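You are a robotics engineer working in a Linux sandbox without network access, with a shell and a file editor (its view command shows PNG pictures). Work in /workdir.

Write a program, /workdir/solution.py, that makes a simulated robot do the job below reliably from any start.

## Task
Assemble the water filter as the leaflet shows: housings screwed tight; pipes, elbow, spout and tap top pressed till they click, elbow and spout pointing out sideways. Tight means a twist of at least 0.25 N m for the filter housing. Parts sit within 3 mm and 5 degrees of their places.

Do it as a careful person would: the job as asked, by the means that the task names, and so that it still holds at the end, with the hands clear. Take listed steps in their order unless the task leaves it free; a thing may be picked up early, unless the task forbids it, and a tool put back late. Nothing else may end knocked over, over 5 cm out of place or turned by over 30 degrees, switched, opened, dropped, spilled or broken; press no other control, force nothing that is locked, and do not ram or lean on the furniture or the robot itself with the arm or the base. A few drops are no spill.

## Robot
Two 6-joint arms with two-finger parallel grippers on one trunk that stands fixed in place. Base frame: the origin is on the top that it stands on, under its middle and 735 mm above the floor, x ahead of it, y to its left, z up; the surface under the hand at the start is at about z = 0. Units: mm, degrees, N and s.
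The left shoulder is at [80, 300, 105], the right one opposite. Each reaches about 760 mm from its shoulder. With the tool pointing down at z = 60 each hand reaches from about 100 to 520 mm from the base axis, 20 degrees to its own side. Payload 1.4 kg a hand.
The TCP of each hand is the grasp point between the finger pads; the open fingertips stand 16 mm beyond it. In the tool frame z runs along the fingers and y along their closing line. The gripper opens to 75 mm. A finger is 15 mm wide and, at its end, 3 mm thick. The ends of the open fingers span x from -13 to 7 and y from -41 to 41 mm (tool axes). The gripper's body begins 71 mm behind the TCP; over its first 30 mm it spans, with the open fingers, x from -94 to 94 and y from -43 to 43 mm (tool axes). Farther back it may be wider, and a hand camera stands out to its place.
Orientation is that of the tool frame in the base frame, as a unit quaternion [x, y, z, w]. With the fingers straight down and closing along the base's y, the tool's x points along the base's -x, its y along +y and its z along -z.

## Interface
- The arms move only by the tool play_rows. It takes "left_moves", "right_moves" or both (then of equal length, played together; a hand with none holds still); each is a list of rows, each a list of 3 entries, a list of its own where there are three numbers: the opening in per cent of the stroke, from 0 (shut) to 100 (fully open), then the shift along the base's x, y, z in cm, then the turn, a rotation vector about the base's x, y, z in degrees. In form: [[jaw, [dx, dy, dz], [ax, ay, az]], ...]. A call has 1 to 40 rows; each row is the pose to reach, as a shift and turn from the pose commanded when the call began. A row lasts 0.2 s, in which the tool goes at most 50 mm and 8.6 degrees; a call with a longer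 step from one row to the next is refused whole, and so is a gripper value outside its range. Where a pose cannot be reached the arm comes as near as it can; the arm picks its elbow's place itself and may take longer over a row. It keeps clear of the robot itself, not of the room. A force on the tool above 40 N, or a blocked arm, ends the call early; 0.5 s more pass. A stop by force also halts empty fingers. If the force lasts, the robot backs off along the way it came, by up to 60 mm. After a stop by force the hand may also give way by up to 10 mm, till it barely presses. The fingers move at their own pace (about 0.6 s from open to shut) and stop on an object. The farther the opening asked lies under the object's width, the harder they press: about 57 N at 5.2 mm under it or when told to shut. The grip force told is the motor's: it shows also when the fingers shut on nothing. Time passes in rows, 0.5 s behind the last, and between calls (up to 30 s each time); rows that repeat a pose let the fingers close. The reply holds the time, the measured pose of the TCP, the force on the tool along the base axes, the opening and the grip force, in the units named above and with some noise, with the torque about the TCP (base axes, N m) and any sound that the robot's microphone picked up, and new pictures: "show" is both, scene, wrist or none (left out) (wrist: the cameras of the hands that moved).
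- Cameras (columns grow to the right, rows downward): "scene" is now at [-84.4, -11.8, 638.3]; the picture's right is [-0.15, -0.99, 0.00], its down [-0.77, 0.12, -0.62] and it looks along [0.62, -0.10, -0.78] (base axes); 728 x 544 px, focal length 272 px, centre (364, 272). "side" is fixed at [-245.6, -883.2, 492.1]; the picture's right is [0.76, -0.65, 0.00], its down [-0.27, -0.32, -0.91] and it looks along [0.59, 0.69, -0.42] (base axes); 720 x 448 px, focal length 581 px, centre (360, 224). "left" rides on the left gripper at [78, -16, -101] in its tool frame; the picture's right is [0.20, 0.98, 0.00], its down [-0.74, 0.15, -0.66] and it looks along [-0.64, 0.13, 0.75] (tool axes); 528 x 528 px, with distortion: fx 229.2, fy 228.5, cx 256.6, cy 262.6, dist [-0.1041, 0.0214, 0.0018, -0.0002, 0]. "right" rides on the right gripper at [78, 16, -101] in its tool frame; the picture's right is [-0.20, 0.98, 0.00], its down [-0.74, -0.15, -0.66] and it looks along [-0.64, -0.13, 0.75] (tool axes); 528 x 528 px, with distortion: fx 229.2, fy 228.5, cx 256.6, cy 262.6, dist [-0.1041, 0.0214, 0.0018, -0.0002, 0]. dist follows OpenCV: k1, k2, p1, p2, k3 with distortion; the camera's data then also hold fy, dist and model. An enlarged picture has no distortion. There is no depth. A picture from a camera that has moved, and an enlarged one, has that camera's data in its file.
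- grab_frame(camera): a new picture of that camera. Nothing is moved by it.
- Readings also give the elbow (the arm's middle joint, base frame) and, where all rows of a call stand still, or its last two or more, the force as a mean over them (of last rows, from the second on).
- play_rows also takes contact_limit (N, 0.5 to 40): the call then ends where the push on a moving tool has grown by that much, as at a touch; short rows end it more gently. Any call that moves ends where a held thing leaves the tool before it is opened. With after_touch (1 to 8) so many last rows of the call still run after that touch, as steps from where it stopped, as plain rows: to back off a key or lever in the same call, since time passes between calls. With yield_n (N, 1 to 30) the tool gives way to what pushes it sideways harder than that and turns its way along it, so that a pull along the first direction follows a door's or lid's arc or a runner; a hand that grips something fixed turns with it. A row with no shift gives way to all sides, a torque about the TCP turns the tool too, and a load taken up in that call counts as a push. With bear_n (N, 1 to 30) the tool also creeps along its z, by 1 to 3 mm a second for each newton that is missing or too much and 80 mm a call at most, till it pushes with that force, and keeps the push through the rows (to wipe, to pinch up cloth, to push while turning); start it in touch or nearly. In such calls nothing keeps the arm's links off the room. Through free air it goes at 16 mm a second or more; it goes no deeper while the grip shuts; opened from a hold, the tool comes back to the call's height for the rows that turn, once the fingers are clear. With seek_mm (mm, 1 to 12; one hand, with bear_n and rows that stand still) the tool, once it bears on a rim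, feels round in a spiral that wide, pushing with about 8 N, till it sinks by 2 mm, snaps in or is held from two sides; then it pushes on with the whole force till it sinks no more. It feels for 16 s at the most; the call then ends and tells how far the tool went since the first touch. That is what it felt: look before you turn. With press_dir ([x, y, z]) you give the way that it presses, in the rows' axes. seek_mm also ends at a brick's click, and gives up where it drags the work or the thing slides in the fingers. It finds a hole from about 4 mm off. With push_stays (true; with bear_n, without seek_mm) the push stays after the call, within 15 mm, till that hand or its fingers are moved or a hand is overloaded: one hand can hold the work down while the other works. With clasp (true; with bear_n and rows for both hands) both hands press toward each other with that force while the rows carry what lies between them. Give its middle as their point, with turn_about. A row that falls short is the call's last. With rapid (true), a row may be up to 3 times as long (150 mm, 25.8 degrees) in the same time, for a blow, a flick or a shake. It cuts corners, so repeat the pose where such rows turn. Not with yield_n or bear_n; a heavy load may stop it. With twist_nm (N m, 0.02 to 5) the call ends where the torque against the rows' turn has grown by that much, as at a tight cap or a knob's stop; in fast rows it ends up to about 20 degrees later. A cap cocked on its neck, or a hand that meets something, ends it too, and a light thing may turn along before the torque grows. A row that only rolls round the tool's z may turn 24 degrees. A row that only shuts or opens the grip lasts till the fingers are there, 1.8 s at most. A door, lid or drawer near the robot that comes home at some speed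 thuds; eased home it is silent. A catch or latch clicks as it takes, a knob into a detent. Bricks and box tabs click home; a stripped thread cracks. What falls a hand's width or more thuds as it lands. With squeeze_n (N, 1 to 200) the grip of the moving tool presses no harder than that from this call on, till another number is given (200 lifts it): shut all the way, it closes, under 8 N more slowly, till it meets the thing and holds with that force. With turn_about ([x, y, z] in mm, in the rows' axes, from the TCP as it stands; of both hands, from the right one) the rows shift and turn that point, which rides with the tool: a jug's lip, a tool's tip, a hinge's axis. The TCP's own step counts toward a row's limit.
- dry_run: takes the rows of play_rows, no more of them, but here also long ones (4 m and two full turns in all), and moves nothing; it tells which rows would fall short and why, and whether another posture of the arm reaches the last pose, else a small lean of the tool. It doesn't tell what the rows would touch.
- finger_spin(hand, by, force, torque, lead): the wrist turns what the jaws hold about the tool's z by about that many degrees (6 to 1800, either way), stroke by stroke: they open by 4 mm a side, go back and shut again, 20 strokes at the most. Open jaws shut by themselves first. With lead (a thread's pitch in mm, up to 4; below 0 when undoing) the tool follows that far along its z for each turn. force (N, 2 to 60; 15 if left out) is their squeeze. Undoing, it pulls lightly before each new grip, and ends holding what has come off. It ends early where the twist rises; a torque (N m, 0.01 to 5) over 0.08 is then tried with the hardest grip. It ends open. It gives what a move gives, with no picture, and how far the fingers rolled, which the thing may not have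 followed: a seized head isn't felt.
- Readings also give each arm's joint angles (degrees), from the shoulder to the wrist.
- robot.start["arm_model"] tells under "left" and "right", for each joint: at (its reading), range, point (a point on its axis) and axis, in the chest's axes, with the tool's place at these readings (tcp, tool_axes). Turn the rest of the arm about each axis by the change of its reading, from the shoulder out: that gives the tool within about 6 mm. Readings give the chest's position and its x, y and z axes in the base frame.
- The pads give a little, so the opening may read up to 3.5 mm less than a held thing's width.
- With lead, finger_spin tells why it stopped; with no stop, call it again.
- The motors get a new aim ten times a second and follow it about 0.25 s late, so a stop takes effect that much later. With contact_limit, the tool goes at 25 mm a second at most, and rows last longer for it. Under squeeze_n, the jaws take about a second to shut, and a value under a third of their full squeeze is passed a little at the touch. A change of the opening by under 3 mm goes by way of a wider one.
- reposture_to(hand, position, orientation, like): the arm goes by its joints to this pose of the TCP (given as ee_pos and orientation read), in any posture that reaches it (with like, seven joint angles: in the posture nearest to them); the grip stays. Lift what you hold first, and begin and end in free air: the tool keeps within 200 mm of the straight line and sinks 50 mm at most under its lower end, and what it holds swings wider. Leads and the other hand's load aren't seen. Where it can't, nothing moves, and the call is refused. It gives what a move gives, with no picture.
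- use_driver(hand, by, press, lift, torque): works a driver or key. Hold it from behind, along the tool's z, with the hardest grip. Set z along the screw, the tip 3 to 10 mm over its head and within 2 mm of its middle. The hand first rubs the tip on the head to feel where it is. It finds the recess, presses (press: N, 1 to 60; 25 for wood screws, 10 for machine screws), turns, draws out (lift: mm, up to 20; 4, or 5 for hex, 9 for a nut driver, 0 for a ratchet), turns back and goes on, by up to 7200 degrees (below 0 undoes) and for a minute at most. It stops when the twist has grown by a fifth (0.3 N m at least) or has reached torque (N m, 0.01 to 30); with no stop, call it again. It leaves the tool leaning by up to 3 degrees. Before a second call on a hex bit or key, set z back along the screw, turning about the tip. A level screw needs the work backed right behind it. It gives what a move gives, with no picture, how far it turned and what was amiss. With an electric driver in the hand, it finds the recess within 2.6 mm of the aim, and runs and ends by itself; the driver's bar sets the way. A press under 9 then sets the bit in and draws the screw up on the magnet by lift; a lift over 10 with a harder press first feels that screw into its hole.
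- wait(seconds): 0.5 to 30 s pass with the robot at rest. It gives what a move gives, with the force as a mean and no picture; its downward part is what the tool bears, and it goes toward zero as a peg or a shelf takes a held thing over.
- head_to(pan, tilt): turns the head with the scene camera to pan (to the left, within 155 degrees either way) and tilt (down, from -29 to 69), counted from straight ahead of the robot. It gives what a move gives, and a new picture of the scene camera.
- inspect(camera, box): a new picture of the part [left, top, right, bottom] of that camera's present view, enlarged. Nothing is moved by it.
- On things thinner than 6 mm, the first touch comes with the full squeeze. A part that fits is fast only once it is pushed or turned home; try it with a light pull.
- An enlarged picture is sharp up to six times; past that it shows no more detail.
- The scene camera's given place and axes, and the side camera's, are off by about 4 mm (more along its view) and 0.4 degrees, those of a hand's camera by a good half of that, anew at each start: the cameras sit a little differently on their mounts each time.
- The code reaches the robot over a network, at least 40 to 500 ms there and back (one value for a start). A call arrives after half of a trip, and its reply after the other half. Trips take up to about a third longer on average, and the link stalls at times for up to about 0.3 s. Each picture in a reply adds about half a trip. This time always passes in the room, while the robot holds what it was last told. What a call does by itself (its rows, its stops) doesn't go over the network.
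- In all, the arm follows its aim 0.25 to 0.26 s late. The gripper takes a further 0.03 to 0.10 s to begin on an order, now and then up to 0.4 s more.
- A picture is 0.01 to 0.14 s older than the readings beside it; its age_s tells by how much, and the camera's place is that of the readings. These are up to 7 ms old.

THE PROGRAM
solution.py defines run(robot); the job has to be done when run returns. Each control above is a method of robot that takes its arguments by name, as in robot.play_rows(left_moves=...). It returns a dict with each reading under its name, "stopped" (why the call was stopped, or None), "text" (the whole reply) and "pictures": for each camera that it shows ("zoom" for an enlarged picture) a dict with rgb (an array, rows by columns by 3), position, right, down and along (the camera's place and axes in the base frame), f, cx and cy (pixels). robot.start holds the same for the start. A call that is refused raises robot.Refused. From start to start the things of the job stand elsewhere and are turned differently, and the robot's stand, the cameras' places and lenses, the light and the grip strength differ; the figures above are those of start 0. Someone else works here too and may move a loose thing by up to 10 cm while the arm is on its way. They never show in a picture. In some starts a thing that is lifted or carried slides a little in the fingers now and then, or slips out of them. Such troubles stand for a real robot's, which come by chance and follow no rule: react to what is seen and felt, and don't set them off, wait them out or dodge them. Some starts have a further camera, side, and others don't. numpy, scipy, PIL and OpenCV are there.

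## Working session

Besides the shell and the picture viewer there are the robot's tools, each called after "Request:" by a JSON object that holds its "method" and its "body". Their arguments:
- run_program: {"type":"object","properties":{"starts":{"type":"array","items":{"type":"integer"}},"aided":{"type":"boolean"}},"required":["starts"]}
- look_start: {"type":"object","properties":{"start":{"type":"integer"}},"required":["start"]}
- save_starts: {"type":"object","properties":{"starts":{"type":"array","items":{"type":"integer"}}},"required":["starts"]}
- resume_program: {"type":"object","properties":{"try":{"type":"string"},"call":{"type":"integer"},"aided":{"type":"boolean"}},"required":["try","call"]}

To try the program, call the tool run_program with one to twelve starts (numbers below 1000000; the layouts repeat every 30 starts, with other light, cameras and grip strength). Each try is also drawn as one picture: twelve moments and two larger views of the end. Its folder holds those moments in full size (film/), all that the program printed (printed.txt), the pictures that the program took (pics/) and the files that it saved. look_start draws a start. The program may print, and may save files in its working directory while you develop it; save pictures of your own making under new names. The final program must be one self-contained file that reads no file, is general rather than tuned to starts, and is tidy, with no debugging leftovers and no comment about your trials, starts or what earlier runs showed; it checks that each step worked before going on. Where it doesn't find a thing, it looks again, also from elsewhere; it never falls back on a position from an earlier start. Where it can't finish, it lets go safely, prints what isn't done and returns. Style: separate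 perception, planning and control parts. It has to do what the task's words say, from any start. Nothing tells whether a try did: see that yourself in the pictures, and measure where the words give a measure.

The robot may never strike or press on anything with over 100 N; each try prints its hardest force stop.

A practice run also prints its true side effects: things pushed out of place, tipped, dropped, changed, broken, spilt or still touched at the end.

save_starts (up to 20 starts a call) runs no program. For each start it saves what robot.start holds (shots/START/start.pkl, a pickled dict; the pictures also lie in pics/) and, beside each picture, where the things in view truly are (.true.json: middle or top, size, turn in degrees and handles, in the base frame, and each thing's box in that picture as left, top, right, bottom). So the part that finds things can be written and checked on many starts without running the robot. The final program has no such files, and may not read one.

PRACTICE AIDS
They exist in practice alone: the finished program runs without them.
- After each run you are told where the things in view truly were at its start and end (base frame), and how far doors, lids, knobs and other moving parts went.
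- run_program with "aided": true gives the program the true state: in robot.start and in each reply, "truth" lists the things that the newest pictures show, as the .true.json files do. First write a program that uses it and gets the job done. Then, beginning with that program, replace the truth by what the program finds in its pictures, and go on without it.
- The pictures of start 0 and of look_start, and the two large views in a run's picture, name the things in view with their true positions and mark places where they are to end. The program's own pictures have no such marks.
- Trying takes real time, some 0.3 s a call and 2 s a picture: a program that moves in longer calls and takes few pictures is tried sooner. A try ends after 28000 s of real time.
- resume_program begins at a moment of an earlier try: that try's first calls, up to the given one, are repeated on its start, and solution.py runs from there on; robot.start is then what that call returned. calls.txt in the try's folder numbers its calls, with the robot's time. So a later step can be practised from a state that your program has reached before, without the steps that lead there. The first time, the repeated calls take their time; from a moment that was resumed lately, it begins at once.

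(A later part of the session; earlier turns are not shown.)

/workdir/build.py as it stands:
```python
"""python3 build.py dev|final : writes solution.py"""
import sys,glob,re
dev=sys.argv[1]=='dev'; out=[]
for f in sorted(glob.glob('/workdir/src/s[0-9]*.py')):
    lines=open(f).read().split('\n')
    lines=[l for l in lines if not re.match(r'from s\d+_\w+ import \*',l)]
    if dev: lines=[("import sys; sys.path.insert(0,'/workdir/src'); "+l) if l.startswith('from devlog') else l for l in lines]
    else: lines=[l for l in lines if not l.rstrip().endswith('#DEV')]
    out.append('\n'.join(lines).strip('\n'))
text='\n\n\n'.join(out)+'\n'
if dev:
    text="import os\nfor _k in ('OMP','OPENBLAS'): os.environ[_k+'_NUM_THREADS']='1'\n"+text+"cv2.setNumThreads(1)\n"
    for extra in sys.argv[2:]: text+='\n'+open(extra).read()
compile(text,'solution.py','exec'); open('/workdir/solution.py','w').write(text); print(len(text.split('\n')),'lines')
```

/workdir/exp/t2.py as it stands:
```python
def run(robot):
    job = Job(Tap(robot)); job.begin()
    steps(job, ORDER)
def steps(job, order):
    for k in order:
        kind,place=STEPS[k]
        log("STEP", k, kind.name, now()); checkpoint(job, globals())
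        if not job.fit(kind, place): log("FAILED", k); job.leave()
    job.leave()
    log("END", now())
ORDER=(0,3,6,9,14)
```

```bash
cd /workdir && cat src/s25_catalogue.py src/devlog.py
```

```text
from s20_shapes import *  #DEV

# ======================================================================================
# CATALOGUE: the parts, the base, the work board and the robot's own body.
# A part's frame has its origin at the bottom and z up, as it stands once it is fitted.
# ======================================================================================


def tipped(*degrees, axis=0):
    return [turn(axis, angle * DEG) for angle in degrees]


class Kind:
    """A sort of part.
    grips: (a, b, half width, closing direction or None for any) lines along which it may be pinched.
    rests: the ways it lies on a flat top. leans: further ways to look for it.
    entry: how far it slides into its place. hover: the height above its place from which it is lowered.
    drop: how far above its place it may be let go. finish: what makes it fast.
    sure: the share of its outline that a clear sighting shows."""

    def __init__(self, name, solids, colour, grips, rests, entry, drop, leans=(), twin=None, is_round=True,
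                 hover=None, finish=None, body=None, sure=0.55):
        self.name, self.shape, self.colour, self.grips = name, Shape(solids), colour, grips
        self.rests, self.leans, self.is_round, self.finish, self.sure = rests, list(leans), is_round, finish, sure
        self.entry, self.drop, self.hover = entry, drop, hover or entry + 13.0
        self.twins = np.array([np.eye(4)] + ([] if twin is None else [twin]))
        self.body = Rods.of(body) if body else self.shape.rods
        self.hull = thinned(self.shape.skin, np.clip(self.shape.reach / 5, 4.0, 10.0))
        self.corners = self.shape.skin[ConvexHull(self.shape.skin).vertices]

    def equals(self, steps):
        """Moves that leave the part looking the same."""
        spins = turn(2, np.arange(steps if self.is_round else 1) * 2 * math.pi / steps)
        return (self.twins[:, None] @ spins).reshape(-1, 4, 4)

    def apart(self, A, B):
        """The distance and the angle between two poses of the part."""
        best = []
        for twin in self.twins:
            C = A @ twin
            angle = angle_between(C[:3, 2], B[:3, 2]) if self.is_round else norm(difference(C, B)[3:])
            best.append((angle, norm(apply(C, self.shape.middle) - apply(B, self.shape.middle))))
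        return min(best)[::-1]

    def levelled(self, T):
        """The pose turned about the part's middle to the nearest way of lying on a flat top."""
        up, ups = T[2, :3], (np.array(self.rests)[:, None] @ self.twins)[..., 2, :3].reshape(-1, 3)
        if self.is_round:
            ups = np.c_[np.outer(norm(ups[:, :2]), unit(up[:2] + 1e-9)), ups[:, 2]]
        nearest = ups[(ups @ up).argmax()]
        rotation = exp_rotation(unit(np.cross(nearest, up)) * angle_between(nearest, up))
        return T @ pose(rotation, self.shape.middle - rotation @ self.shape.middle)


def end_for_end(length):
    return shift(z=length) @ turn(0, math.pi)


def cartridge_kind(name, tint):
    return Kind(name, [rod(0, 100, 18.05, tint, bore=6.1)], tint, [(30, 100, 18.0, None)], tipped(0, 90),
                entry=24.1, drop=3.0, twin=end_for_end(100.0))


def spout_solids():
    arc = [(30 - 30 * math.cos(t), 0, 143 + 30 * math.sin(t)) for t in np.linspace(0, math.pi, 9)]
    bends = [(0, 0, 52)] + arc + [(60, 0, 128)]
    return ([rod(0, 14, 4.8, CHROME, rims=(1, 0)), rod(14, 46, 12.0, CHROME), rod(46, 52, 12.0, CHROME, 5.5, rims=(0, 0))]
            + [rod(a, b, 5.0, CHROME, rims=(0, b is bends[-1])) for a, b in zip(bends, bends[1:])])


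def pipe_solids():
    solids = [rod((-14.5, 0, 26.4), (14.5, 0, 26.4), 6.0, BLUE, rims=(0, 0))]
    for x in (-20, 20):
        solids += [rod((x, 0, 0), (x, 0, 13.2), 3.85, BLUE, rims=(1, 0)), rod((x, 0, 13.2), (x, 0, 34.5), 6.5, NEUTRAL)]
    return solids


RING = Kind("seal ring", [rod(0, 4.6, 29.5, RED, bore=24.7)], RED, [(0, 4.6, 29.5, None)], tipped(0),
            entry=16.9, drop=8.0, leans=tipped(15, 30, 45, 60, 80), twin=end_for_end(4.6), sure=0.65)
SEDIMENT = cartridge_kind("white sediment cartridge", WHITE)
CARBON = cartridge_kind("black carbon cartridge", BLACK)
RESIN = cartridge_kind("orange resin cartridge", ORANGE)
GUIDE = Kind("top guide", [rod(0, 9.5, 5.4, NEUTRAL, rims=(1, 0)), rod(9.5, 19.8, 16.0, NEUTRAL),
                           rod(19.8, 23, 16.0, NEUTRAL, 13.0, rims=(0, 1))], NEUTRAL,
             [(9.5, 19.8, 16.0, None)], tipped(0, 41.5, 90, 180), entry=9.5, drop=5.0)
HOUSING = Kind("housing", [rod(0, 16, 27.6, BLUE, bore=25.4), rod(16, 96.7, 27.2, ANY, rims=(0, 0), clear=True),
                           rod(96.7, 116, 27.4, BLUE), rod(116, 119, 27.4, BLUE, 24.5, rims=(0, 1))], BLUE,
               [(40, 116, 27.4, None)], tipped(0, 90, 180), entry=13.2, drop=10.2, hover=122.0, finish="screw",
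               body=[rod(0, 119, 27.6, BLUE)], sure=0.45)
PIPE = Kind("link pipe", pipe_solids(), BLUE,
            [((-13, 0, 26.4), (13, 0, 26.4), 6.0, None), (13.2, 34.5, 26.5, EX)]
            + [((x - 3.5, 0, 17.25), (x + 3.5, 0, 17.25), 17.25, EZ) for x in (-20, 20)], tipped(0, 90, 180),
            entry=10.2, drop=5.0, leans=tipped(60, 120), twin=turn(2, math.pi), is_round=False, finish="click", sure=0.5)
ELBOW = Kind("elbow", [rod(0, 13.2, 3.85, GREEN, rims=(1, 0)), rod(13.2, 36.5, 7.2, GREEN),
                       rod((5, 0, 28.2), (26.2, 0, 28.2), 5.2, GREEN, rims=(0, 1))], GREEN,
             [(13.2, 36.5, 7.2, None), ((9.5, 0, 23), (9.5, 0, 33.4), 16.7, EX), (1.0, 11.0, 3.85, EX),
              ((11, 0, 28.2), (25.5, 0, 28.2), 5.2, EZ), ((-3.5, 0, 18.25), (3.5, 0, 18.25), 18.25, EZ)],
             [turn(0, side * 90 * DEG) @ turn(2, side * -4.4 * DEG) for side in (1, -1)] + tipped(180),
             entry=10.2, drop=5.0, leans=tipped(0, 55, -55) + tipped(-90, axis=1), is_round=False, finish="click")
TRIM = Kind("trim ring", [rod(0, 11.5, 20.0, CHROME, bore=10.65)], CHROME, [(0, 11.5, 20.0, None)], tipped(0),
            entry=12.8, drop=6.0, leans=tipped(25, 50, 90), twin=end_for_end(11.5), sure=0.52)
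SPOUT = Kind("spout", spout_solids(), CHROME, [(14, 46, 12.0, None), (54, 140, 5.0, None)], tipped(93, -93),
             entry=14.0, drop=5.0, is_round=False, finish="click", sure=0.42)
SPOUT_STEM = Shape(spout_solids()[:4])
TAP = Kind("tap top", [rod(0, 20, 16.0, BLUE, bore=4.0, bores=(1, 0)), rod(20, 22, 16.0, BLUE, 14.0, rims=(0, 1))],
           BLUE, [(0, 20, 16.0, None)], tipped(0, 90, 180), entry=13.9, drop=6.0, leans=tipped(25), finish="click")

# The base's frame: origin in the middle of its top, x toward the spout.
NECKS = [(x, 27.0) for x in (-110.0, -25.0, 60.0)]
SOCKETS = [(x, -44.0) for x in (-140.0, -87.5, -47.5, -2.5, 37.5)]
BASE_HEIGHT = 36.7
BASE_BLOCK = Block.box((-165, -70, -BASE_HEIGHT), (165, 70, 0))


def upright(xy, height, radius, bore=0.0, foot=0.0, tint=NEUTRAL, rims=(1, 1)):
    return rod((*xy, foot), (*xy, height), radius, tint, bore=bore, rims=rims, bores=(0, 1))


def base_shape():
    solids = [upright(xy, 16.9, 23.75, 19.4) for xy in NECKS] + [upright(xy, 24.1, 5.42, rims=(0, 1)) for xy in NECKS]
    solids += [upright(xy, 9.6, 8.43, 4.3) for xy in SOCKETS] + [upright((135, 30), 12.8, 9.9, 5.33)]
    solids += [upright((135, -40), 3.5, 11.0), upright((135, -40), 16.4, 3.6, foot=3.5, tint=ANY, rims=(0, 1))]
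    lines = [((-158, s * 69.85, -2.9), (158, s * 69.85, -2.9), s * EY, EZ, NEUTRAL) for s in (1, -1)]
    lines += [((s * 164.7, -63, -2.9), (s * 164.7, 63, -2.9), s * EX, EZ, NEUTRAL) for s in (1, -1)]
    return Shape(solids, lines, [Block.box((-162, -67, -BASE_HEIGHT), (162, 67, -3.5))])


BASE = base_shape()

# The leaflet's steps in their order: the kind of part and its place on the base.
STEPS = ([(RING, shift(*xy)) for xy in NECKS]
         + [(kind, shift(*xy)) for kind, xy in zip((SEDIMENT, CARBON, RESIN), NECKS)]
         + [(GUIDE, shift(*xy, 90.5)) for xy in NECKS]
         + [(HOUSING, shift(*xy, 3.7)) for xy in NECKS]
         + [(PIPE, shift(x, -44.0, -0.6)) for x in (-67.5, 17.5)]
         + [(ELBOW, shift(-140.0, -44.0, -0.6) @ turn(2, math.pi)), (TRIM, shift(135.0, 30.0)),
            (SPOUT, shift(135.0, 30.0, -1.2)), (TAP, shift(135.0, -40.0, 2.5))])

# Where a part can be stood upright, loose and turned any way, to be taken anew.
SPARE_SOCKETS = {ELBOW: [shift(-140.0, -44.0, -0.6), shift(135.0, 30.0, 2.6)], SPOUT: [shift(135.0, 30.0, -1.2)]}
THREAD_PITCH, THREAD_TURNS = 3.0, 3.0

# The board's frame: origin on its top, x away from the robot. Holders, leaflet and walls are fixed to it.
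BOARD_TOP = 12.0
BOARD_BLOCK = Block.box((-133.5, -449, -60), (371, 449, 0))
LEAFLET_BLOCK = Block([(x, y, z) for y in (-19, -443) for x, z in ((177, 0), (330, 264), (371, 264), (371, 0))])
HOLDERS = [[upright((-78.8, y), 12.3, 11.15, 6.1) for y in (225.1, 310.2, 395.2)],
           [upright((6.2, y), 10.6, 9.9, 4.7) for y in (-214.9, -254.9, -299.9, -339.9)] + [upright((8.2, -406.8), 10.6, 9.9, 4.7)],
           [upright((96.4, -240.0), 31.5, 17.0, 12.6)]]
RAILS = [rod((x, y - 31, 4.4), (x, y + 31, 4.4), 3.6, NEUTRAL) for x in (-95.5, -63.0) for y in (-225, -310, -395)]
BOARD = Shape(sum(HOLDERS, []), [((-133.3, -440, -1), (-133.3, 440, -1), -EX, EZ, ANY),
                                 ((371.4, 20, -1), (371.4, 440, -1), EX, EZ, ANY),
                                 ((-120, 449.1, -1), (360, 449.1, -1), EY, EZ, ANY),
                                 ((-120, -449.1, -1), (150, -449.1, -1), -EY, EZ, ANY),
                                 ((177.1, -20, 2), (177.1, -441, 2), -EZ, -EX, NEUTRAL)])
BOARD_RIM = Rods.of([rod((*a, -5), (*b, -5), 6.0, ANY) for a, b in zip(
    ((-133, -449), (-133, 449), (371, 620), (371, -449)), ((-133, 449), (371, 449), (371, -449), (-133, -449)))])
TABLE_HALF_WIDTH = 620.0
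BOARD_SOLIDS = ([BOARD_BLOCK, LEAFLET_BLOCK, Rods.of(RAILS)] + [Rods.of(group) for group in HOLDERS]
                + [Block.box((372, -2000, -500), (900, 2000, 1500)),
                   Block.box((-1500, TABLE_HALF_WIDTH + 5, -500), (900, 2000, 1500))])

# What stands still in the robot's frame: the table, the head's pole and the feet of the arms.
TABLE_BLOCK = Block.box((-2000, -2000, -500), (2000, 2000, 0))
ROBOT_SOLIDS = [Rods.of([rod((0, 0, 0), (0, 0, 40), 58, ANY), rod((0, 0, 0), (-90, 0, 700), 34, ANY)])]
for foot in ARM_FOOT.values():
    ROBOT_SOLIDS += [Block.box(foot + (-38, -105, -5), foot + (42, 105, 8)),
                     Rods.of([rod(foot, foot + (0, 0, 70), 46, ANY)])]
SELF_MARGIN = 11.0
KEEP_OUT = [solid.grown(SELF_MARGIN) if isinstance(solid, Rods) else solid for solid in ROBOT_SOLIDS]

# The hand in the tool frame. A finger by its sections: z, the x of its back edge, its thickness.
FINGER_FRONT, FINGER_TIP, FULL_OPENING = 6.5, 16.0, 75.0
FINGER_SECTIONS = np.array([(16, -8, 3), (8, -13, 4.5), (0, -20, 6), (-10, -29, 8), (-23, -40, 12), (-42, -61, 18),
                            (-53, -96, 23), (-68, -96, 23)], float)


def finger_back(z):
    return np.interp(-z, -FINGER_SECTIONS[:, 0], FINGER_SECTIONS[:, 1])


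def hand_spheres():
    """Rows of x, y, z, radius, the finger that the sphere moves with, and the gap to leave round it."""
    rows = []
    for z in (14.4, 10.5, 5.5, -1.5, -10.5, -22.0, -37.0, -56.0):
        r = np.interp(-z, -FINGER_SECTIONS[:, 0], FINGER_SECTIONS[:, 2]) / 2
        back, front = finger_back(z) + r, FINGER_FRONT - r
        rows += [(x, side * r, z, r, side, np.interp(-z, (-10, 20, 56), (0.7, 2.0, 4.0))) for side in (1, -1)
                 for x in np.linspace(back, front, 2 + int((front - back) / max(5.0, 2.2 * r)))]
    rows += [(x, y, -75, 15, 0, 4) for x in (-80, -56, -32, -9) for y in (-29, 0, 29)]
    rows += [(-44, 0, z, 30, 0, 5) for z in (-105, -135, -165)] + [(-80, 0, -97, 17, 0, 5)]
    rows += [(x, 0, -116 + 0.1 * x, 11, 0, 4) for x in (-5, 15, 35, 55)] + [(78, 0, -104, 22, 0, 4)]
    return np.array(rows, float)


HAND = hand_spheres()
CAMERA_SIDE = {"left": -16.0, "right": 16.0}
# Spheres that cover the arm: the link that they ride on, x, y, z, radius.
ARM = np.array([(1, 0, 0, z, 46) for z in (130, 195, 264)] + [(2, -55, 0, z, 42) for z in (15, 70, 130, 190)]
               + [(2, -60, y, 245, 36) for y in (-18, 18)] + [(3, 0, 0, 40, 36), (3, 0, 0, 74, 36), (3, -55, 0, 74, 34)], float)


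def hand_points(hand, opening):
    """The centres of the hand's spheres in the tool frame, for one opening or for several."""
    points = HAND[:, :3] + np.asarray(opening, float)[..., None, None] / 2 * HAND[:, 4:5] * EY
    points[..., 1] += CAMERA_SIDE[hand] * np.clip((HAND[:, 0] + 5) / 83, 0, 1) * (HAND[:, 2] < -100)
    return points


def arm_points(frames):
    return np.stack([apply(frames[int(row[0])], row[1:4]) for row in ARM], -2)


def arm_solid(hand, q):
    """A whole arm as rods."""
    f = link_frames(hand, q)
    ends = [((0, 0, 0, 50), (0, 20, 0, 105), 46), ((1, 0, 0, -25), (1, 0, 0, 290), 46), ((2, -55, 0, -20), (2, -60, 0, 270), 42),
            ((3, 0, 0, 0), (3, -15, 0, 100), 46), ((6, -44, 0, -166), (6, -44, 0, -55), 62), ((6, -12, 0, -60), (6, -4, 0, 16), 52),
            ((6, -10, 0, -112), (6, 96, 0, -104), 34)]
    return Rods.of([rod(apply(f[a[0]], a[1:]), apply(f[b[0]], b[1:]), radius, ANY) for a, b, radius in ends])


@functools.lru_cache(maxsize=64)
def finger_screens(opening):
    """The two fingers as solids that hide things from the hand's camera, a little larger than they are."""
    front = [(x, y, z + 2.0 * (z > 15)) for z, back, thick in FINGER_SECTIONS[:6]
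             for x in (back - 2.0, FINGER_FRONT + 1.5) for y in (-0.8, thick + 2.0)]
    rear = [(x, y, z) for x in (-98, FINGER_FRONT + 1.5) for y in (-1, 25) for z in (-48, -70)]
    return [Block((np.array(corners) + (0, opening / 2, 0)) * (1, side, 1)) for side in (1, -1) for corners in (front, rear)]
import numpy as np, cv2, time, os, pickle, resource
from PIL import Image
_F=[None,0,None]
def fmt(a):
    if isinstance(a,np.ndarray): return '['+' '.join(f'{v:.2f}' if abs(v)<10 else f'{v:.1f}' for v in a.ravel())+']'
    if isinstance(a,(float,np.floating)): return f'{a:.2f}'
    if isinstance(a,(list,tuple)): return '('+' '.join(fmt(x) for x in a)+')'
    return str(a)
def log(*a):
    if _F[0] is None: _F[0]=open('log.txt','w')
    print(*[fmt(x) for x in a],file=_F[0],flush=True)
def show(name,view,outlines):
    _F[1]+=1
    im=view.rgb.copy()
    for o in outlines:
        k=view.f[0]/o.view.f[0]
        for p,v in zip(o.pixels,o.support()):
            cv2.circle(im,tuple(np.round(((p+.5)*k-.5)*8).astype(int).tolist()),7,(0,255,0) if v>.4 else (255,0,255),-1,cv2.LINE_AA,3)
    cv2.putText(im,f'{_F[1]} {name}',(3,16),0,.55,(255,255,0),2)
    os.makedirs('dbg',exist_ok=True); Image.fromarray(im).save(f'dbg/{_F[1]:03d}.jpg',quality=85)
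    return f'#{_F[1]}'
class Tap:
    def __init__(self,robot,calls=0):
        self._r=robot; self.calls=calls; self.start=robot.start; self.Refused=robot.Refused; self.time=0.; self.seen=set(); _F[2]=self
    def __getattr__(self,name):
        f=getattr(self._r,name)
        def call(**kw):
            self.calls+=1
            r=f(**kw); self.time=r.get('time',self.time)
            if name not in('inspect','grab_frame','head_to'):
                extra=[l[:230] for l in r['text'].split('\n') if l.strip() and not l.startswith(('left_','right_','chest','head ','time','left joints allow','right joints allow','stops so far'))]
                if extra: log('   TEXT',self.calls,extra)
            return r
        return call
def now():
    t=_F[2]
    return f'[call {t.calls} t {t.time:.0f} cpu {time.process_time():.0f} mem {resource.getrusage(0).ru_maxrss//1024}]' if t else ''
def _named(g):
    out={}
    for k,v in g.items():
        if isinstance(v,type) and v.__module__==g['View'].__module__ or type(v).__name__ in('Kind','Shape','Block','Rods','Obstacles') or k=='PARKED': out[k]=v
    return out
def checkpoint(job,g):
    if _F[2] is None: return
    ids={id(v):k for k,v in _named(g).items()}; ids[id(_F[2])]='robot'
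    class P(pickle.Pickler):
        def persistent_id(s,o): return ids.get(id(o),'none' if type(o) is dict and o is getattr(job.eyes.head,'_made',None) else None)
    os.makedirs('ck',exist_ok=True)
    with open(f'ck/{_F[2].calls}.pkl','wb') as f: P(f).dump(job)
def restore(path,g,robot):
    names=_named(g); names['robot']=robot; names['none']={}
    class U(pickle.Unpickler):
        def persistent_load(s,k): return names[k]
    return U(open(path,'rb')).load()
```

```bash
cd /workdir && sed -i 's/^ORDER=.*/ORDER=range(18)/' exp/t2.py && python3 build.py dev exp/t2.py
```

```text
3015 lines
```

Request:
{"method": "run_program", "body": {"starts": [1,2,9,0]}}

```text
start 1: the program ran to its end; ended at 1368 s after 1716 calls; force stops 0; side effects: wf guide2 is still touched; picture: runs/014_start1/film.png
truly, at the start (base frame, mm): filter base middle [350.0, 102.0, 43.0], turned -90.0 degrees; red seal ring middle [270.0, -123.0, 23.0], turned -90.0 degrees; white sediment cartridge middle [231.0, 523.0, 62.0], turned 135.0 degrees; grey top guide middle [222.0, 321.0, 24.0], turned 90.0 degrees; red seal ring middle [270.0, -208.0, 23.0], turned -90.0 degrees; black carbon cartridge middle [524.0, 209.0, 62.0], turned -4.0 degrees; grey top guide middle [176.0, 217.0, 12.0], turned 104.0 degrees; red seal ring middle [270.0, -293.0, 23.0], turned -90.0 degrees; orange resin cartridge middle [196.0, 439.0, 50.0], turned -143.0 degrees; grey top guide middle [397.0, 493.0, 24.0], turned 118.0 degrees; chrome trim ring middle [481.0, 28.0, 18.0], turned 151.0 degrees; filter housing middle [407.0, 591.0, 60.0], turned 45.0 degrees; filter housing middle [505.0, 515.0, 72.0], turned -100.0 degrees; filter housing middle [513.0, 278.0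, 72.0], turned -77.0 degrees; blue link pipe middle [191.0, 171.0, 18.0], turned -131.0 degrees; blue link pipe middle [332.0, -150.0, 24.0], turned 17.0 degrees
truly, at the end (base frame, mm): filter base middle [350.0, 102.0, 43.0], turned -90.0 degrees; red seal ring middle [377.0, 212.0, 50.0], turned -11.0 degrees; white sediment cartridge middle [377.0, 212.0, 97.0], turned 87.0 degrees; grey top guide middle [377.0, 212.0, 149.0], turned 54.0 degrees; red seal ring middle [377.0, 43.0, 50.0], turned 75.0 degrees; black carbon cartridge middle [377.0, 127.0, 97.0], turned -78.0 degrees; grey top guide middle [176.0, 217.0, 12.0], turned 104.0 degrees; red seal ring middle [377.0, 127.0, 50.0], turned 103.0 degrees; orange resin cartridge middle [377.0, 42.0, 97.0], turned -176.0 degrees; grey top guide middle [308.0, 299.0, 531.0], turned 76.0 degrees; chrome trim ring middle [481.0, 28.0, 18.0], turned 151.0 degrees; filter housing middle [407.0, 591.0, 60.0], turned 45.0 degrees; filter housing middle [505.0, 515.0, 72.0], turned -100.0 degrees; filter housing middle [513.0, 278.0, 72.0], turned -77.0 degrees; blue link pipe middle [191.0, 171.0, 18.0], turned -131.0 degrees; blue link pipe middle [332.0, -150.0, 24.0], turned 17.0 degrees

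start 2: the program ran to its end; ended at 1491 s after 1774 calls; force stops 0; side effects: wf guide1 is still touched; picture: runs/014_start2/film.png
truly, at the start (base frame, mm): filter base middle [350.0, 102.0, 43.0], turned -90.0 degrees; red seal ring middle [270.0, -123.0, 23.0], turned -90.0 degrees; white sediment cartridge middle [541.0, 506.0, 62.0], turned -109.0 degrees; grey top guide middle [338.0, 464.0, 24.0], turned 71.0 degrees; red seal ring middle [270.0, -208.0, 23.0], turned -90.0 degrees; black carbon cartridge middle [228.0, 129.0, 62.0], turned -123.0 degrees; grey top guide middle [226.0, 213.0, 24.0], turned -158.0 degrees; red seal ring middle [270.0, -293.0, 23.0], turned -90.0 degrees; orange resin cartridge middle [152.0, 415.0, 18.0], turned 90.0 degrees; grey top guide middle [443.0, 593.0, 12.0], turned -28.0 degrees; chrome trim ring middle [464.0, -305.0, 18.0], turned -170.0 degrees; filter housing middle [188.0, 339.0, 60.0], turned -23.0 degrees; filter housing middle [537.0, 195.0, 72.0], turned 128.0 degrees; filter housing middle [535.0, 423.0, 72.0], turned -173.0 degrees; blue link pipe middle [188.0, -150.0, 18.0], turned 125.0 degrees; blue link pipe middle [434.0, -239.0, 30.0], turned 7.0 degrees
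truly, at the end (base frame, mm): filter base middle [350.0, 102.0, 43.0], turned -90.0 degrees; red seal ring middle [376.0, 211.0, 50.0], turned -120.0 degrees; white sediment cartridge middle [377.0, 212.0, 97.0], turned 177.0 degrees; grey top guide middle [376.0, 212.0, 149.0], turned 47.0 degrees; red seal ring middle [377.0, 43.0, 50.0], turned -165.0 degrees; black carbon cartridge middle [377.0, 128.0, 97.0], turned 151.0 degrees; grey top guide middle [316.0, 298.0, 510.0], turned 160.0 degrees; red seal ring middle [377.0, 127.0, 50.0], turned -60.0 degrees; orange resin cartridge middle [377.0, 42.0, 97.0], turned -121.0 degrees; grey top guide middle [443.0, 593.0, 12.0], turned -28.0 degrees; chrome trim ring middle [464.0, -305.0, 18.0], turned -170.0 degrees; filter housing middle [188.0, 339.0, 60.0], turned -23.0 degrees; filter housing middle [537.0, 195.0, 72.0], turned 128.0 degrees; filter housing middle [535.0, 423.0, 72.0], turned -173.0 degrees; blue link pipe middle [188.0, -150.0, 18.0], turned 125.0 degrees; blue link pipe middle [434.0, -239.0, 30.0], turned 7.0 degrees

start 9: the program ran to its end; ended at 3088 s after 1264 calls; force stops 0; side effects: none; picture: runs/014_start9/film.png
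truly, at the start (base frame, mm): filter base middle [245.0, -9.0, 40.0], turned -18.0 degrees; red seal ring middle [270.0, -223.0, 23.0], turned -90.0 degrees; white sediment cartridge middle [229.0, 145.0, 62.0], turned 65.0 degrees; grey top guide middle [532.0, 401.0, 24.0], turned 75.0 degrees; red seal ring middle [270.0, -308.0, 23.0], turned -90.0 degrees; black carbon cartridge middle [245.0, 481.0, 50.0], turned 107.0 degrees; grey top guide middle [475.0, 411.0, 24.0], turned -161.0 degrees; red seal ring middle [270.0, -393.0, 23.0], turned -90.0 degrees; orange resin cartridge middle [151.0, 376.0, 18.0], turned 91.0 degrees; grey top guide middle [232.0, 266.0, 24.0], turned -90.0 degrees; chrome trim ring middle [232.0, -461.0, 13.0], turned -73.0 degrees; filter housing middle [529.0, 279.0, 72.0], turned -91.0 degrees; filter housing middle [393.0, 482.0, 60.0], turned -17.0 degrees; filter housing middle [513.0, 167.0, 72.0], turned 179.0 degrees; blue link pipe middle [389.0, -328.0, 30.0], turned -74.0 degrees; blue link pipe middle [419.0, -496.0, 18.0], turned -28.0 degrees
truly, at the end (base frame, mm): filter base middle [239.0, -9.0, 40.0], turned -23.0 degrees; red seal ring middle [148.0, 59.0, 45.0], turned -144.0 degrees; white sediment cartridge middle [147.0, 58.0, 92.0], turned 27.0 degrees; grey top guide middle [302.0, -7.0, 148.0], turned 4.0 degrees; red seal ring middle [304.0, -7.0, 49.0], turned 52.0 degrees; black carbon cartridge middle [225.0, 26.0, 94.0], turned 10.0 degrees; grey top guide middle [224.0, 26.0, 146.0], turned 101.0 degrees; red seal ring middle [227.0, 25.0, 47.0], turned -128.0 degrees; orange resin cartridge middle [303.0, -7.0, 96.0], turned 112.0 degrees; grey top guide middle [145.0, 58.0, 144.0],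 turned 161.0 degrees; chrome trim ring middle [375.0, -33.0, 54.0], turned -22.0 degrees; filter housing middle [225.0, 26.0, 109.0], turned 156.0 degrees; filter housing middle [147.0, 58.0, 107.0], turned -134.0 degrees; filter housing middle [303.0, -7.0, 111.0], turned 162.0 degrees; blue link pipe middle [160.0, -23.0, 60.0], turned -24.0 degrees; blue link pipe middle [238.0, -56.0, 62.0], turned 157.0 degrees

start 0: the program ran to its end; ended at 1173 s after 1630 calls; force stops 0; side effects: wf guide1 is still touched; picture: runs/014_start0/film.png
truly, at the start (base frame, mm): filter base middle [315.0, -148.0, 41.0], turned 166.0 degrees; red seal ring middle [270.0, -323.0, 23.0], turned -90.0 degrees; white sediment cartridge middle [452.0, 213.0, 62.0], turned 124.0 degrees; grey top guide middle [196.0, 301.0, 11.0], turned -64.0 degrees; red seal ring middle [270.0, -408.0, 23.0], turned -90.0 degrees; black carbon cartridge middle [175.0, 109.0, 50.0], turned -141.0 degrees; grey top guide middle [228.0, 382.0, 12.0], turned -88.0 degrees; red seal ring middle [270.0, -493.0, 23.0], turned -90.0 degrees; orange resin cartridge middle [164.0, 183.0, 18.0], turned -91.0 degrees; grey top guide middle [412.0, 109.0, 24.0], turned -165.0 degrees; chrome trim ring middle [311.0, -578.0, 6.0], turned -103.0 degrees; filter housing middle [310.0, 79.0, 72.0], turned -174.0 degrees; filter housing middle [176.0, 16.0, 60.0], turned 172.0 degrees; filter housing middle [412.0, 396.0, 60.0], turned 68.0 degrees; blue link pipe middle [175.0, -310.0, 18.0], turned -145.0 degrees; blue link pipe middle [175.0, -418.0, 18.0], turned 58.0 degrees
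truly, at the end (base frame, mm): filter base middle [314.0, -148.0, 41.0], turned 166.0 degrees; red seal ring middle [249.0, -159.0, 47.0], turned 136.0 degrees; white sediment cartridge middle [413.0, -201.0, 97.0], turned -162.0 degrees; grey top guide middle [196.0, 301.0, 11.0], turned -64.0 degrees; red seal ring middle [414.0, -202.0, 49.0], turned 15.0 degrees; black carbon cartridge middle [331.0, -181.0, 96.0], turned 162.0 degrees; grey top guide middle [291.0, 296.0, 535.0], turned -75.0 degrees; red seal ring middle [332.0, -180.0, 48.0], turned -164.0 degrees; orange resin cartridge middle [249.0, -159.0, 94.0], turned -104.0 degrees; grey top guide middle [412.0, -201.0, 148.0], turned 156.0 degrees; chrome trim ring middle [311.0, -578.0, 6.0], turned -103.0 degrees; filter housing middle [310.0, 79.0, 72.0], turned -174.0 degrees; filter housing middle [176.0, 16.0, 60.0], turned 172.0 degrees; filter housing middle [412.0, 396.0, 60.0], turned 68.0 degrees; blue link pipe middle [175.0, -310.0, 18.0], turned -145.0 degrees; blue link pipe middle [175.0, -418.0, 18.0], turned 58.0 degrees
```

```bash
cd /workdir; for s in 1 2 0 9; do echo == $s; grep -E "STEP|TROUBLE|FAILED|END|LOST" runs/014_start$s/log.txt | cut -c1-150 | awk '!/TROUBLE/ || c[$0 ~ /TROUBLE/ ? substr($0,1,45) : ""]++<3' | head -48; done
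```

```text
== 1
STEP 0 seal ring [call 14 t 15 cpu 18 mem 384]
STEP 1 seal ring [call 60 t 138 cpu 33 mem 384]
 TROUBLE the right arm fell short of a pose [call 77 t 187 cpu 37 mem 384]
 TROUBLE there is no place to look from [call 163 t 345 cpu 82 mem 384]
STEP 2 seal ring [call 201 t 412 cpu 87 mem 384]
STEP 3 white sediment cartridge [call 219 t 446 cpu 91 mem 384]
STEP 4 black carbon cartridge [call 238 t 482 cpu 93 mem 384]
STEP 5 orange resin cartridge [call 256 t 515 cpu 94 mem 384]
STEP 6 top guide [call 275 t 549 cpu 96 mem 384]
 TROUBLE the left arm fell short of a pose [call 277 t 555 cpu 96 mem 384]
STEP 7 top guide [call 324 t 610 cpu 99 mem 384]
 TROUBLE the top guide does not go in [call 383 t 695 cpu 103 mem 384]
 TROUBLE the top guide does not go in [call 447 t 774 cpu 106 mem 384]
 TROUBLE the top guide is not to be seen in the fingers [call 511 t 858 cpu 110 mem 384]
 TROUBLE the top guide is not to be seen in the fingers [call 528 t 871 cpu 111 mem 384]
 TROUBLE the top guide is not to be seen in the fingers [call 541 t 878 cpu 112 mem 384]
FAILED 7
STEP 8 top guide [call 603 t 910 cpu 117 mem 384]
FAILED 8
STEP 9 housing [call 714 t 955 cpu 125 mem 384]
FAILED 9
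STEP 10 housing [call 825 t 999 cpu 133 mem 384]
FAILED 10
STEP 11 housing [call 936 t 1044 cpu 143 mem 384]
FAILED 11
STEP 12 link pipe [call 1047 t 1088 cpu 152 mem 384]
FAILED 12
STEP 13 link pipe [call 1158 t 1133 cpu 161 mem 384]
FAILED 13
STEP 14 elbow [call 1269 t 1178 cpu 169 mem 384]
FAILED 14
STEP 15 trim ring [call 1380 t 1222 cpu 177 mem 384]
FAILED 15
STEP 16 spout [call 1491 t 1266 cpu 185 mem 384]
FAILED 16
STEP 17 tap top [call 1602 t 1310 cpu 194 mem 384]
FAILED 17
END [call 1716 t 1368 cpu 203 mem 384]
== 2
STEP 0 seal ring [call 14 t 15 cpu 20 mem 390]
 TROUBLE the seal ring cannot be brought to its place [call 30 t 93 cpu 26 mem 390]
STEP 1 seal ring [call 61 t 140 cpu 32 mem 390]
STEP 2 seal ring [call 155 t 361 cpu 63 mem 390]
STEP 3 white sediment cartridge [call 175 t 403 cpu 67 mem 390]
STEP 4 black carbon cartridge [call 194 t 436 cpu 68 mem 390]
STEP 5 orange resin cartridge [call 212 t 467 cpu 70 mem 390]
 TROUBLE the orange resin cartridge does not go in [call 270 t 559 cpu 73 mem 390]
 TROUBLE the orange resin cartridge does not go in [call 335 t 649 cpu 75 mem 390]
STEP 6 top guide [call 377 t 719 cpu 79 mem 390]
STEP 7 top guide [call 401 t 757 cpu 81 mem 390]
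 TROUBLE the top guide does not go in [call 470 t 853 cpu 83 mem 390]
 TROUBLE the top guide does not go in [call 546 t 948 cpu 86 mem 390]
 TROUBLE the top guide has moved in the fingers [call 603 t 1026 cpu 90 mem 390]
 TROUBLE the top guide is not to be seen in the fingers [call 620 t 1040 cpu 91 mem 390]
 TROUBLE there is nowhere to put the top guide [call 635 t 1048 cpu 92 mem 390]
 TROUBLE the top guide is not to be seen in the fingers [call 647 t 1052 cpu 93 mem 390]
 TROUBLE the top guide is not to be seen in the fingers [call 659 t 1057 cpu 94 mem 390]
FAILED 7
 TROUBLE there is nowhere to put the top guide [call 694 t 1071 cpu 97 mem 390]
STEP 8 top guide [call 694 t 1071 cpu 97 mem 390]
FAILED 8
 TROUBLE there is nowhere to put the top guide [call 802 t 1113 cpu 106 mem 390]
STEP 9 housing [call 802 t 1113 cpu 106 mem 390]
FAILED 9
STEP 10 housing [call 910 t 1155 cpu 115 mem 390]
FAILED 10
STEP 11 housing [call 1018 t 1197 cpu 124 mem 390]
FAILED 11
STEP 12 link pipe [call 1126 t 1238 cpu 132 mem 390]
FAILED 12
STEP 13 link pipe [call 1234 t 1280 cpu 140 mem 390]
FAILED 13
STEP 14 elbow [call 1342 t 1320 cpu 148 mem 390]
FAILED 14
STEP 15 trim ring [call 1450 t 1362 cpu 157 mem 390]
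FAILED 15
STEP 16 spout [call 1558 t 1405 cpu 167 mem 390]
FAILED 16
STEP 17 tap top [call 1666 t 1446 cpu 175 mem 390]
FAILED 17
END [call 1774 t 1489 cpu 185 mem 390]
== 0
STEP 0 seal ring [call 14 t 13 cpu 18 mem 375]
STEP 1 seal ring [call 59 t 140 cpu 26 mem 375]
STEP 2 seal ring [call 82 t 178 cpu 29 mem 375]
STEP 3 white sediment cartridge [call 100 t 210 cpu 32 mem 375]
STEP 4 black carbon cartridge [call 150 t 312 cpu 36 mem 375]
STEP 5 orange resin cartridge [call 167 t 340 cpu 38 mem 375]
STEP 6 top guide [call 195 t 388 cpu 41 mem 375]
 TROUBLE the left arm fell short of a pose [call 197 t 403 cpu 49 mem 375]
STEP 7 top guide [call 227 t 442 cpu 52 mem 375]
 TROUBLE the left arm fell short of a pose [call 234 t 458 cpu 53 mem 375]
 TROUBLE the left arm fell short of a pose [call 248 t 473 cpu 54 mem 375]
 TROUBLE the top guide does not go in [call 334 t 581 cpu 58 mem 375]
 TROUBLE the top guide does not go in [call 396 t 655 cpu 61 mem 375]
 TROUBLE the top guide has moved in the fingers [call 461 t 739 cpu 65 mem 375]
 TROUBLE the top guide is not to be seen in the fingers [call 478 t 752 cpu 66 mem 375]
 TROUBLE the top guide is not to be seen in the fingers [call 491 t 758 cpu 67 mem 375]
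 TROUBLE the top guide is not to be seen in the fingers [call 503 t 762 cpu 68 mem 375]
FAILED 7
STEP 8 top guide [call 517 t 776 cpu 69 mem 375]
FAILED 8
STEP 9 housing [call 628 t 814 cpu 77 mem 375]
FAILED 9
STEP 10 housing [call 739 t 853 cpu 86 mem 375]
FAILED 10
STEP 11 housing [call 850 t 892 cpu 95 mem 375]
FAILED 11
STEP 12 link pipe [call 961 t 931 cpu 103 mem 375]
FAILED 12
STEP 13 link pipe [call 1072 t 971 cpu 111 mem 375]
FAILED 13
STEP 14 elbow [call 1183 t 1009 cpu 120 mem 375]
FAILED 14
STEP 15 trim ring [call 1294 t 1048 cpu 129 mem 375]
FAILED 15
STEP 16 spout [call 1405 t 1087 cpu 138 mem 375]
FAILED 16
STEP 17 tap top [call 1516 t 1125 cpu 146 mem 375]
FAILED 17
END [call 1630 t 1173 cpu 155 mem 375]
== 9
STEP 0 seal ring [call 14 t 16 cpu 18 mem 374]
STEP 1 seal ring [call 59 t 162 cpu 28 mem 375]
STEP 2 seal ring [call 77 t 205 cpu 32 mem 375]
STEP 3 white sediment cartridge [call 101 t 259 cpu 35 mem 375]
STEP 4 black carbon cartridge [call 136 t 361 cpu 38 mem 375]
STEP 5 orange resin cartridge [call 153 t 405 cpu 40 mem 375]
STEP 6 top guide [call 170 t 449 cpu 42 mem 375]
 TROUBLE the left arm fell short of a pose [call 175 t 462 cpu 42 mem 375]
 TROUBLE it found no way there; nothing moved [call 176 t 462 cpu 42 mem 375]
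STEP 7 top guide [call 193 t 498 cpu 44 mem 375]
STEP 8 top guide [call 210 t 538 cpu 45 mem 375]
STEP 9 housing [call 228 t 579 cpu 47 mem 375]
STEP 10 housing [call 307 t 788 cpu 50 mem 375]
STEP 11 housing [call 386 t 1001 cpu 54 mem 375]
 TROUBLE the housing is not to be seen in the fingers [call 400 t 1036 cpu 56 mem 375]
 TROUBLE the housing is not to be seen in the fingers [call 421 t 1073 cpu 58 mem 375]
STEP 12 link pipe [call 530 t 1340 cpu 62 mem 375]
STEP 13 link pipe [call 553 t 1392 cpu 67 mem 376]
STEP 14 elbow [call 573 t 1442 cpu 69 mem 376]
 TROUBLE there is no place to look from [call 633 t 1620 cpu 101 mem 376]
 TROUBLE there is no way to bring the elbow to its place [call 770 t 1990 cpu 163 mem 376]
 TROUBLE the fingers did not close on the part [call 846 t 2190 cpu 193 mem 376]
 TROUBLE there is no way to bring the elbow to its place [call 881 t 2274 cpu 205 mem 376]
 TROUBLE there is no place to look from [call 897 t 2307 cpu 209 mem 376]
 TROUBLE the fingers did not close on the part [call 1016 t 2643 cpu 267 mem 376]
 TROUBLE the left arm fell short of a pose [call 1034 t 2681 cpu 269 mem 376]
 TROUBLE it found no way there; nothing moved [call 1035 t 2681 cpu 269 mem 376]
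 TROUBLE the elbow is not where it was [call 1039 t 2689 cpu 271 mem 376]
 TROUBLE there is no way to bring the elbow to its place [call 1054 t 2721 cpu 277 mem 376]
FAILED 14
STEP 15 trim ring [call 1066 t 2728 cpu 277 mem 376]
STEP 16 spout [call 1109 t 2829 cpu 281 mem 376]
STEP 17 tap top [call 1138 t 2914 cpu 285 mem 455]
 TROUBLE the tap top is not where it was [call 1144 t 2939 cpu 286 mem 455]
 TROUBLE there is no place to look from [call 1175 t 2995 cpu 289 mem 455]
FAILED 17
END [call 1264 t 3080 cpu 293 mem 455]
```

```bash
cd /workdir && for s in 1 2 0 9; do echo == $s; ls -l --time-style=full-iso runs/014_start$s/log.txt runs/014_start$s/film.png | awk '{print $7,$9}'; ls runs/014_start$s/pics | wc -l; grep -c -E "inspect|grab_frame" runs/014_start$s/calls.txt; done; ls -l --time-style=full-iso runs/014_start9/ck | awk '{print $7,$9}' | sort; du -sh runs; df -h . | tail -1
```

```text
== 1
00:00:00.000000000 runs/014_start1/film.png
19:00:58.664777694 runs/014_start1/log.txt
2288
1138
== 2
00:00:00.000000000 runs/014_start2/film.png
19:08:43.132797284 runs/014_start2/log.txt
2290
1139
== 0
00:00:00.000000000 runs/014_start0/film.png
18:52:54.791248714 runs/014_start0/log.txt
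2220
1104
== 9
00:00:00.000000000 runs/014_start9/film.png
19:49:10.529896078 runs/014_start9/log.txt
842
415
 
18:02:31.451039404 14.pkl
18:06:00.341738324 59.pkl
18:07:20.923000010 77.pkl
18:09:16.445825859 101.pkl
18:11:51.449474066 136.pkl
18:13:14.050722987 153.pkl
18:14:38.076530767 170.pkl
18:16:13.992442341 193.pkl
18:17:27.200480054 210.pkl
18:18:49.150838859 228.pkl
18:29:56.428587283 307.pkl
18:40:52.504726820 386.pkl
18:57:41.393324868 530.pkl
18:59:33.688774109 553.pkl
19:01:21.277491651 573.pkl
19:37:12.586106275 1066.pkl
19:41:30.149814748 1109.pkl
19:43:51.150362741 1138.pkl
2.8G	runs
/dev/vda        252G  4.4G   77G   6% /
```

```bash
cd /workdir && awk '/STEP 7/,/STEP 8/' runs/014_start1/log.txt | cut -c1-170 | head -64
```

```text
STEP 7 top guide [call 324 t 610 cpu 99 mem 384]
  leg left 1.70 final tilt 23 > 22 w 32.00 at [404.0 489.4 23.4] [call 324 t 610 cpu 99 mem 384]
   look prior 0.79 81.27 ((0.79 80.76))
   tilt 0.70 0.13
   sight 0.74 chi 1 [0.01 0.04 -0.03] [0.41 0.26 4.04] #134
   part moved [0.69 -1.08 -0.12] 0.57
   glide [-0.68 1.60 1.48] dq [-0.17 -0.24 0.03 0.01 -0.05 -0.10]
   glide [0.84 -1.79 -1.11] dq [0.16 0.34 -0.30 -0.31 0.13 0.18]
   glide [0.69 -0.54 0.00] dq [0.16 -0.22 0.41 0.53 -0.24 0.11]
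   gripped 30.40 of 32.00
   held 0.68 [-0.29 0.33 1.04] [0.78 -0.30 1.28] #135
  onward 0.08 final
   slipped? (0.55 0.55) (0.56 0.54 0.30 0.14)
   held 0.55 [-0.56 -0.06 0.31] [-0.47 0.55 0.23] #136
   sight 0.70 chi 0 [-0.10 -0.04 0.32] [-0.01 0.02 -0.07] #137
   support 0.77 [-0.20 0.03 89.5] #138
  at [-0.53 1.28 22.2]
   glide [-0.78 -0.46 -0.92] dq [0.05 -0.06 0.09 -0.05 0.09 0.10]
   slipped? (0.54 0.54) (0.31 0.54 0.54 0.29)
   held 0.54 [0.23 -0.13 0.06] [0.08 0.04 -0.00] #139
   sight 0.71 chi 3 [-0.21 -0.36 -0.60] [0.01 0.05 0.02] #140
   support 0.55 [-0.25 0.24 90.4] #141
  at [0.25 -1.19 13.0]
   glide [1.34 -0.44 0.45] dq [-0.03 -0.23 -0.37 -0.03 0.04 -0.18]
  entered [0.45 1.37 6.47] of 9.50
  down [1.31 2.91 6.22]
  push 5.00 [-0.11 3.38 6.47] read [4.40 -2.70 7.00] 30.40
   glide [0.87 0.12 -0.12] dq [-0.07 -0.17 -0.19 -0.04 0.08 -0.18]
   held 0.55 [-0.01 -0.05 -0.07] [-0.10 -0.06 0.05] #142
   sight 0.70 chi 1 [0.10 0.18 -0.26] [0.03 -0.01 -0.00] #143
   support 0.65 [-0.37 0.02 89.5] #144
  at [0.16 0.98 15.5]
   glide [0.23 -0.85 1.49] dq [0.14 0.18 -0.04 0.15 -0.15 -0.08]
  entered [0.87 0.38 7.54] of 9.50
  push 4.00 [-0.72 0.95 7.35] read [1.40 -1.00 2.40] 30.40
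   glide [-0.14 0.09 0.07] dq [0.12 0.14 0.17 0.13 -0.36 0.12]
   slipped? (0.51 0.51) (0.27 0.31 0.28 0.46)
   held 0.51 [0.22 0.01 -0.15] [0.00 0.23 -0.02] #145
   sight 0.70 chi 0 [-0.21 -0.14 -0.08] [-0.02 0.00 -0.01] #146
   support 0.60 [-0.38 -0.19 89.7] #147
  at [-0.44 0.09 14.5]
   glide [1.50 0.19 1.31] dq [-0.16 -0.25 -0.59 -0.26 0.12 0.06]
  entered [-0.17 1.50 7.32] of 9.50
  push 4.00 [-0.36 1.50 7.50] read [3.40 -2.30 7.20] 30.40
   glide [0.62 0.12 1.31] dq [-0.14 -0.05 -0.33 -0.16 0.27 -0.14]
   slipped? (0.51 0.51) (0.38 0.28 0.50 0.33)
   held 0.51 [-0.05 -0.12 -0.15] [-0.05 0.03 0.06] #148
   sight 0.71 chi 0 [0.16 0.22 -0.06] [-0.03 0.00 0.02] #149
   support 0.62 [-0.36 -0.08 89.7] #150
  at [1.19 0.94 16.0]
   glide [0.30 1.19 1.66] dq [-0.05 0.20 -0.10 -0.10 -0.26 0.03]
  entered [-0.37 1.06 7.69] of 9.50
  push 4.00 [-1.47 1.19 7.88] read [5.30 -3.00 7.00] 30.40
   glide [0.58 1.21 -1.57] dq [-0.10 -0.02 0.31 0.22 -0.14 -0.10]
   slipped? (0.52 0.52) (0.44 0.33 0.28 0.25)
   held 0.52 [0.13 0.03 -0.15] [0.03 0.01 -0.04] #151
   sight 0.70 chi 0 [0.28 -0.06 0.08] [-0.01 -0.04 -0.01] #152
   support 0.66 [-0.40 -0.06 89.6] #153
  at [-2.51 0.19 13.0]
   glide [0.06 -0.68 1.74] dq [0.03 0.10 -0.22 -0.07 0.11 -0.02]
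  entered [-0.33 0.12 7.77] of 9.50
  push 4.00 [-0.94 0.75 7.70] read [3.10 -1.70 6.40] 30.40
   glide [-0.12 0.11 -0.60] dq [0.02 0.03 0.17 0.10 -0.07 0.08]
   slipped? (0.44 0.44) (0.46 0.33 0.27 0.31)
```

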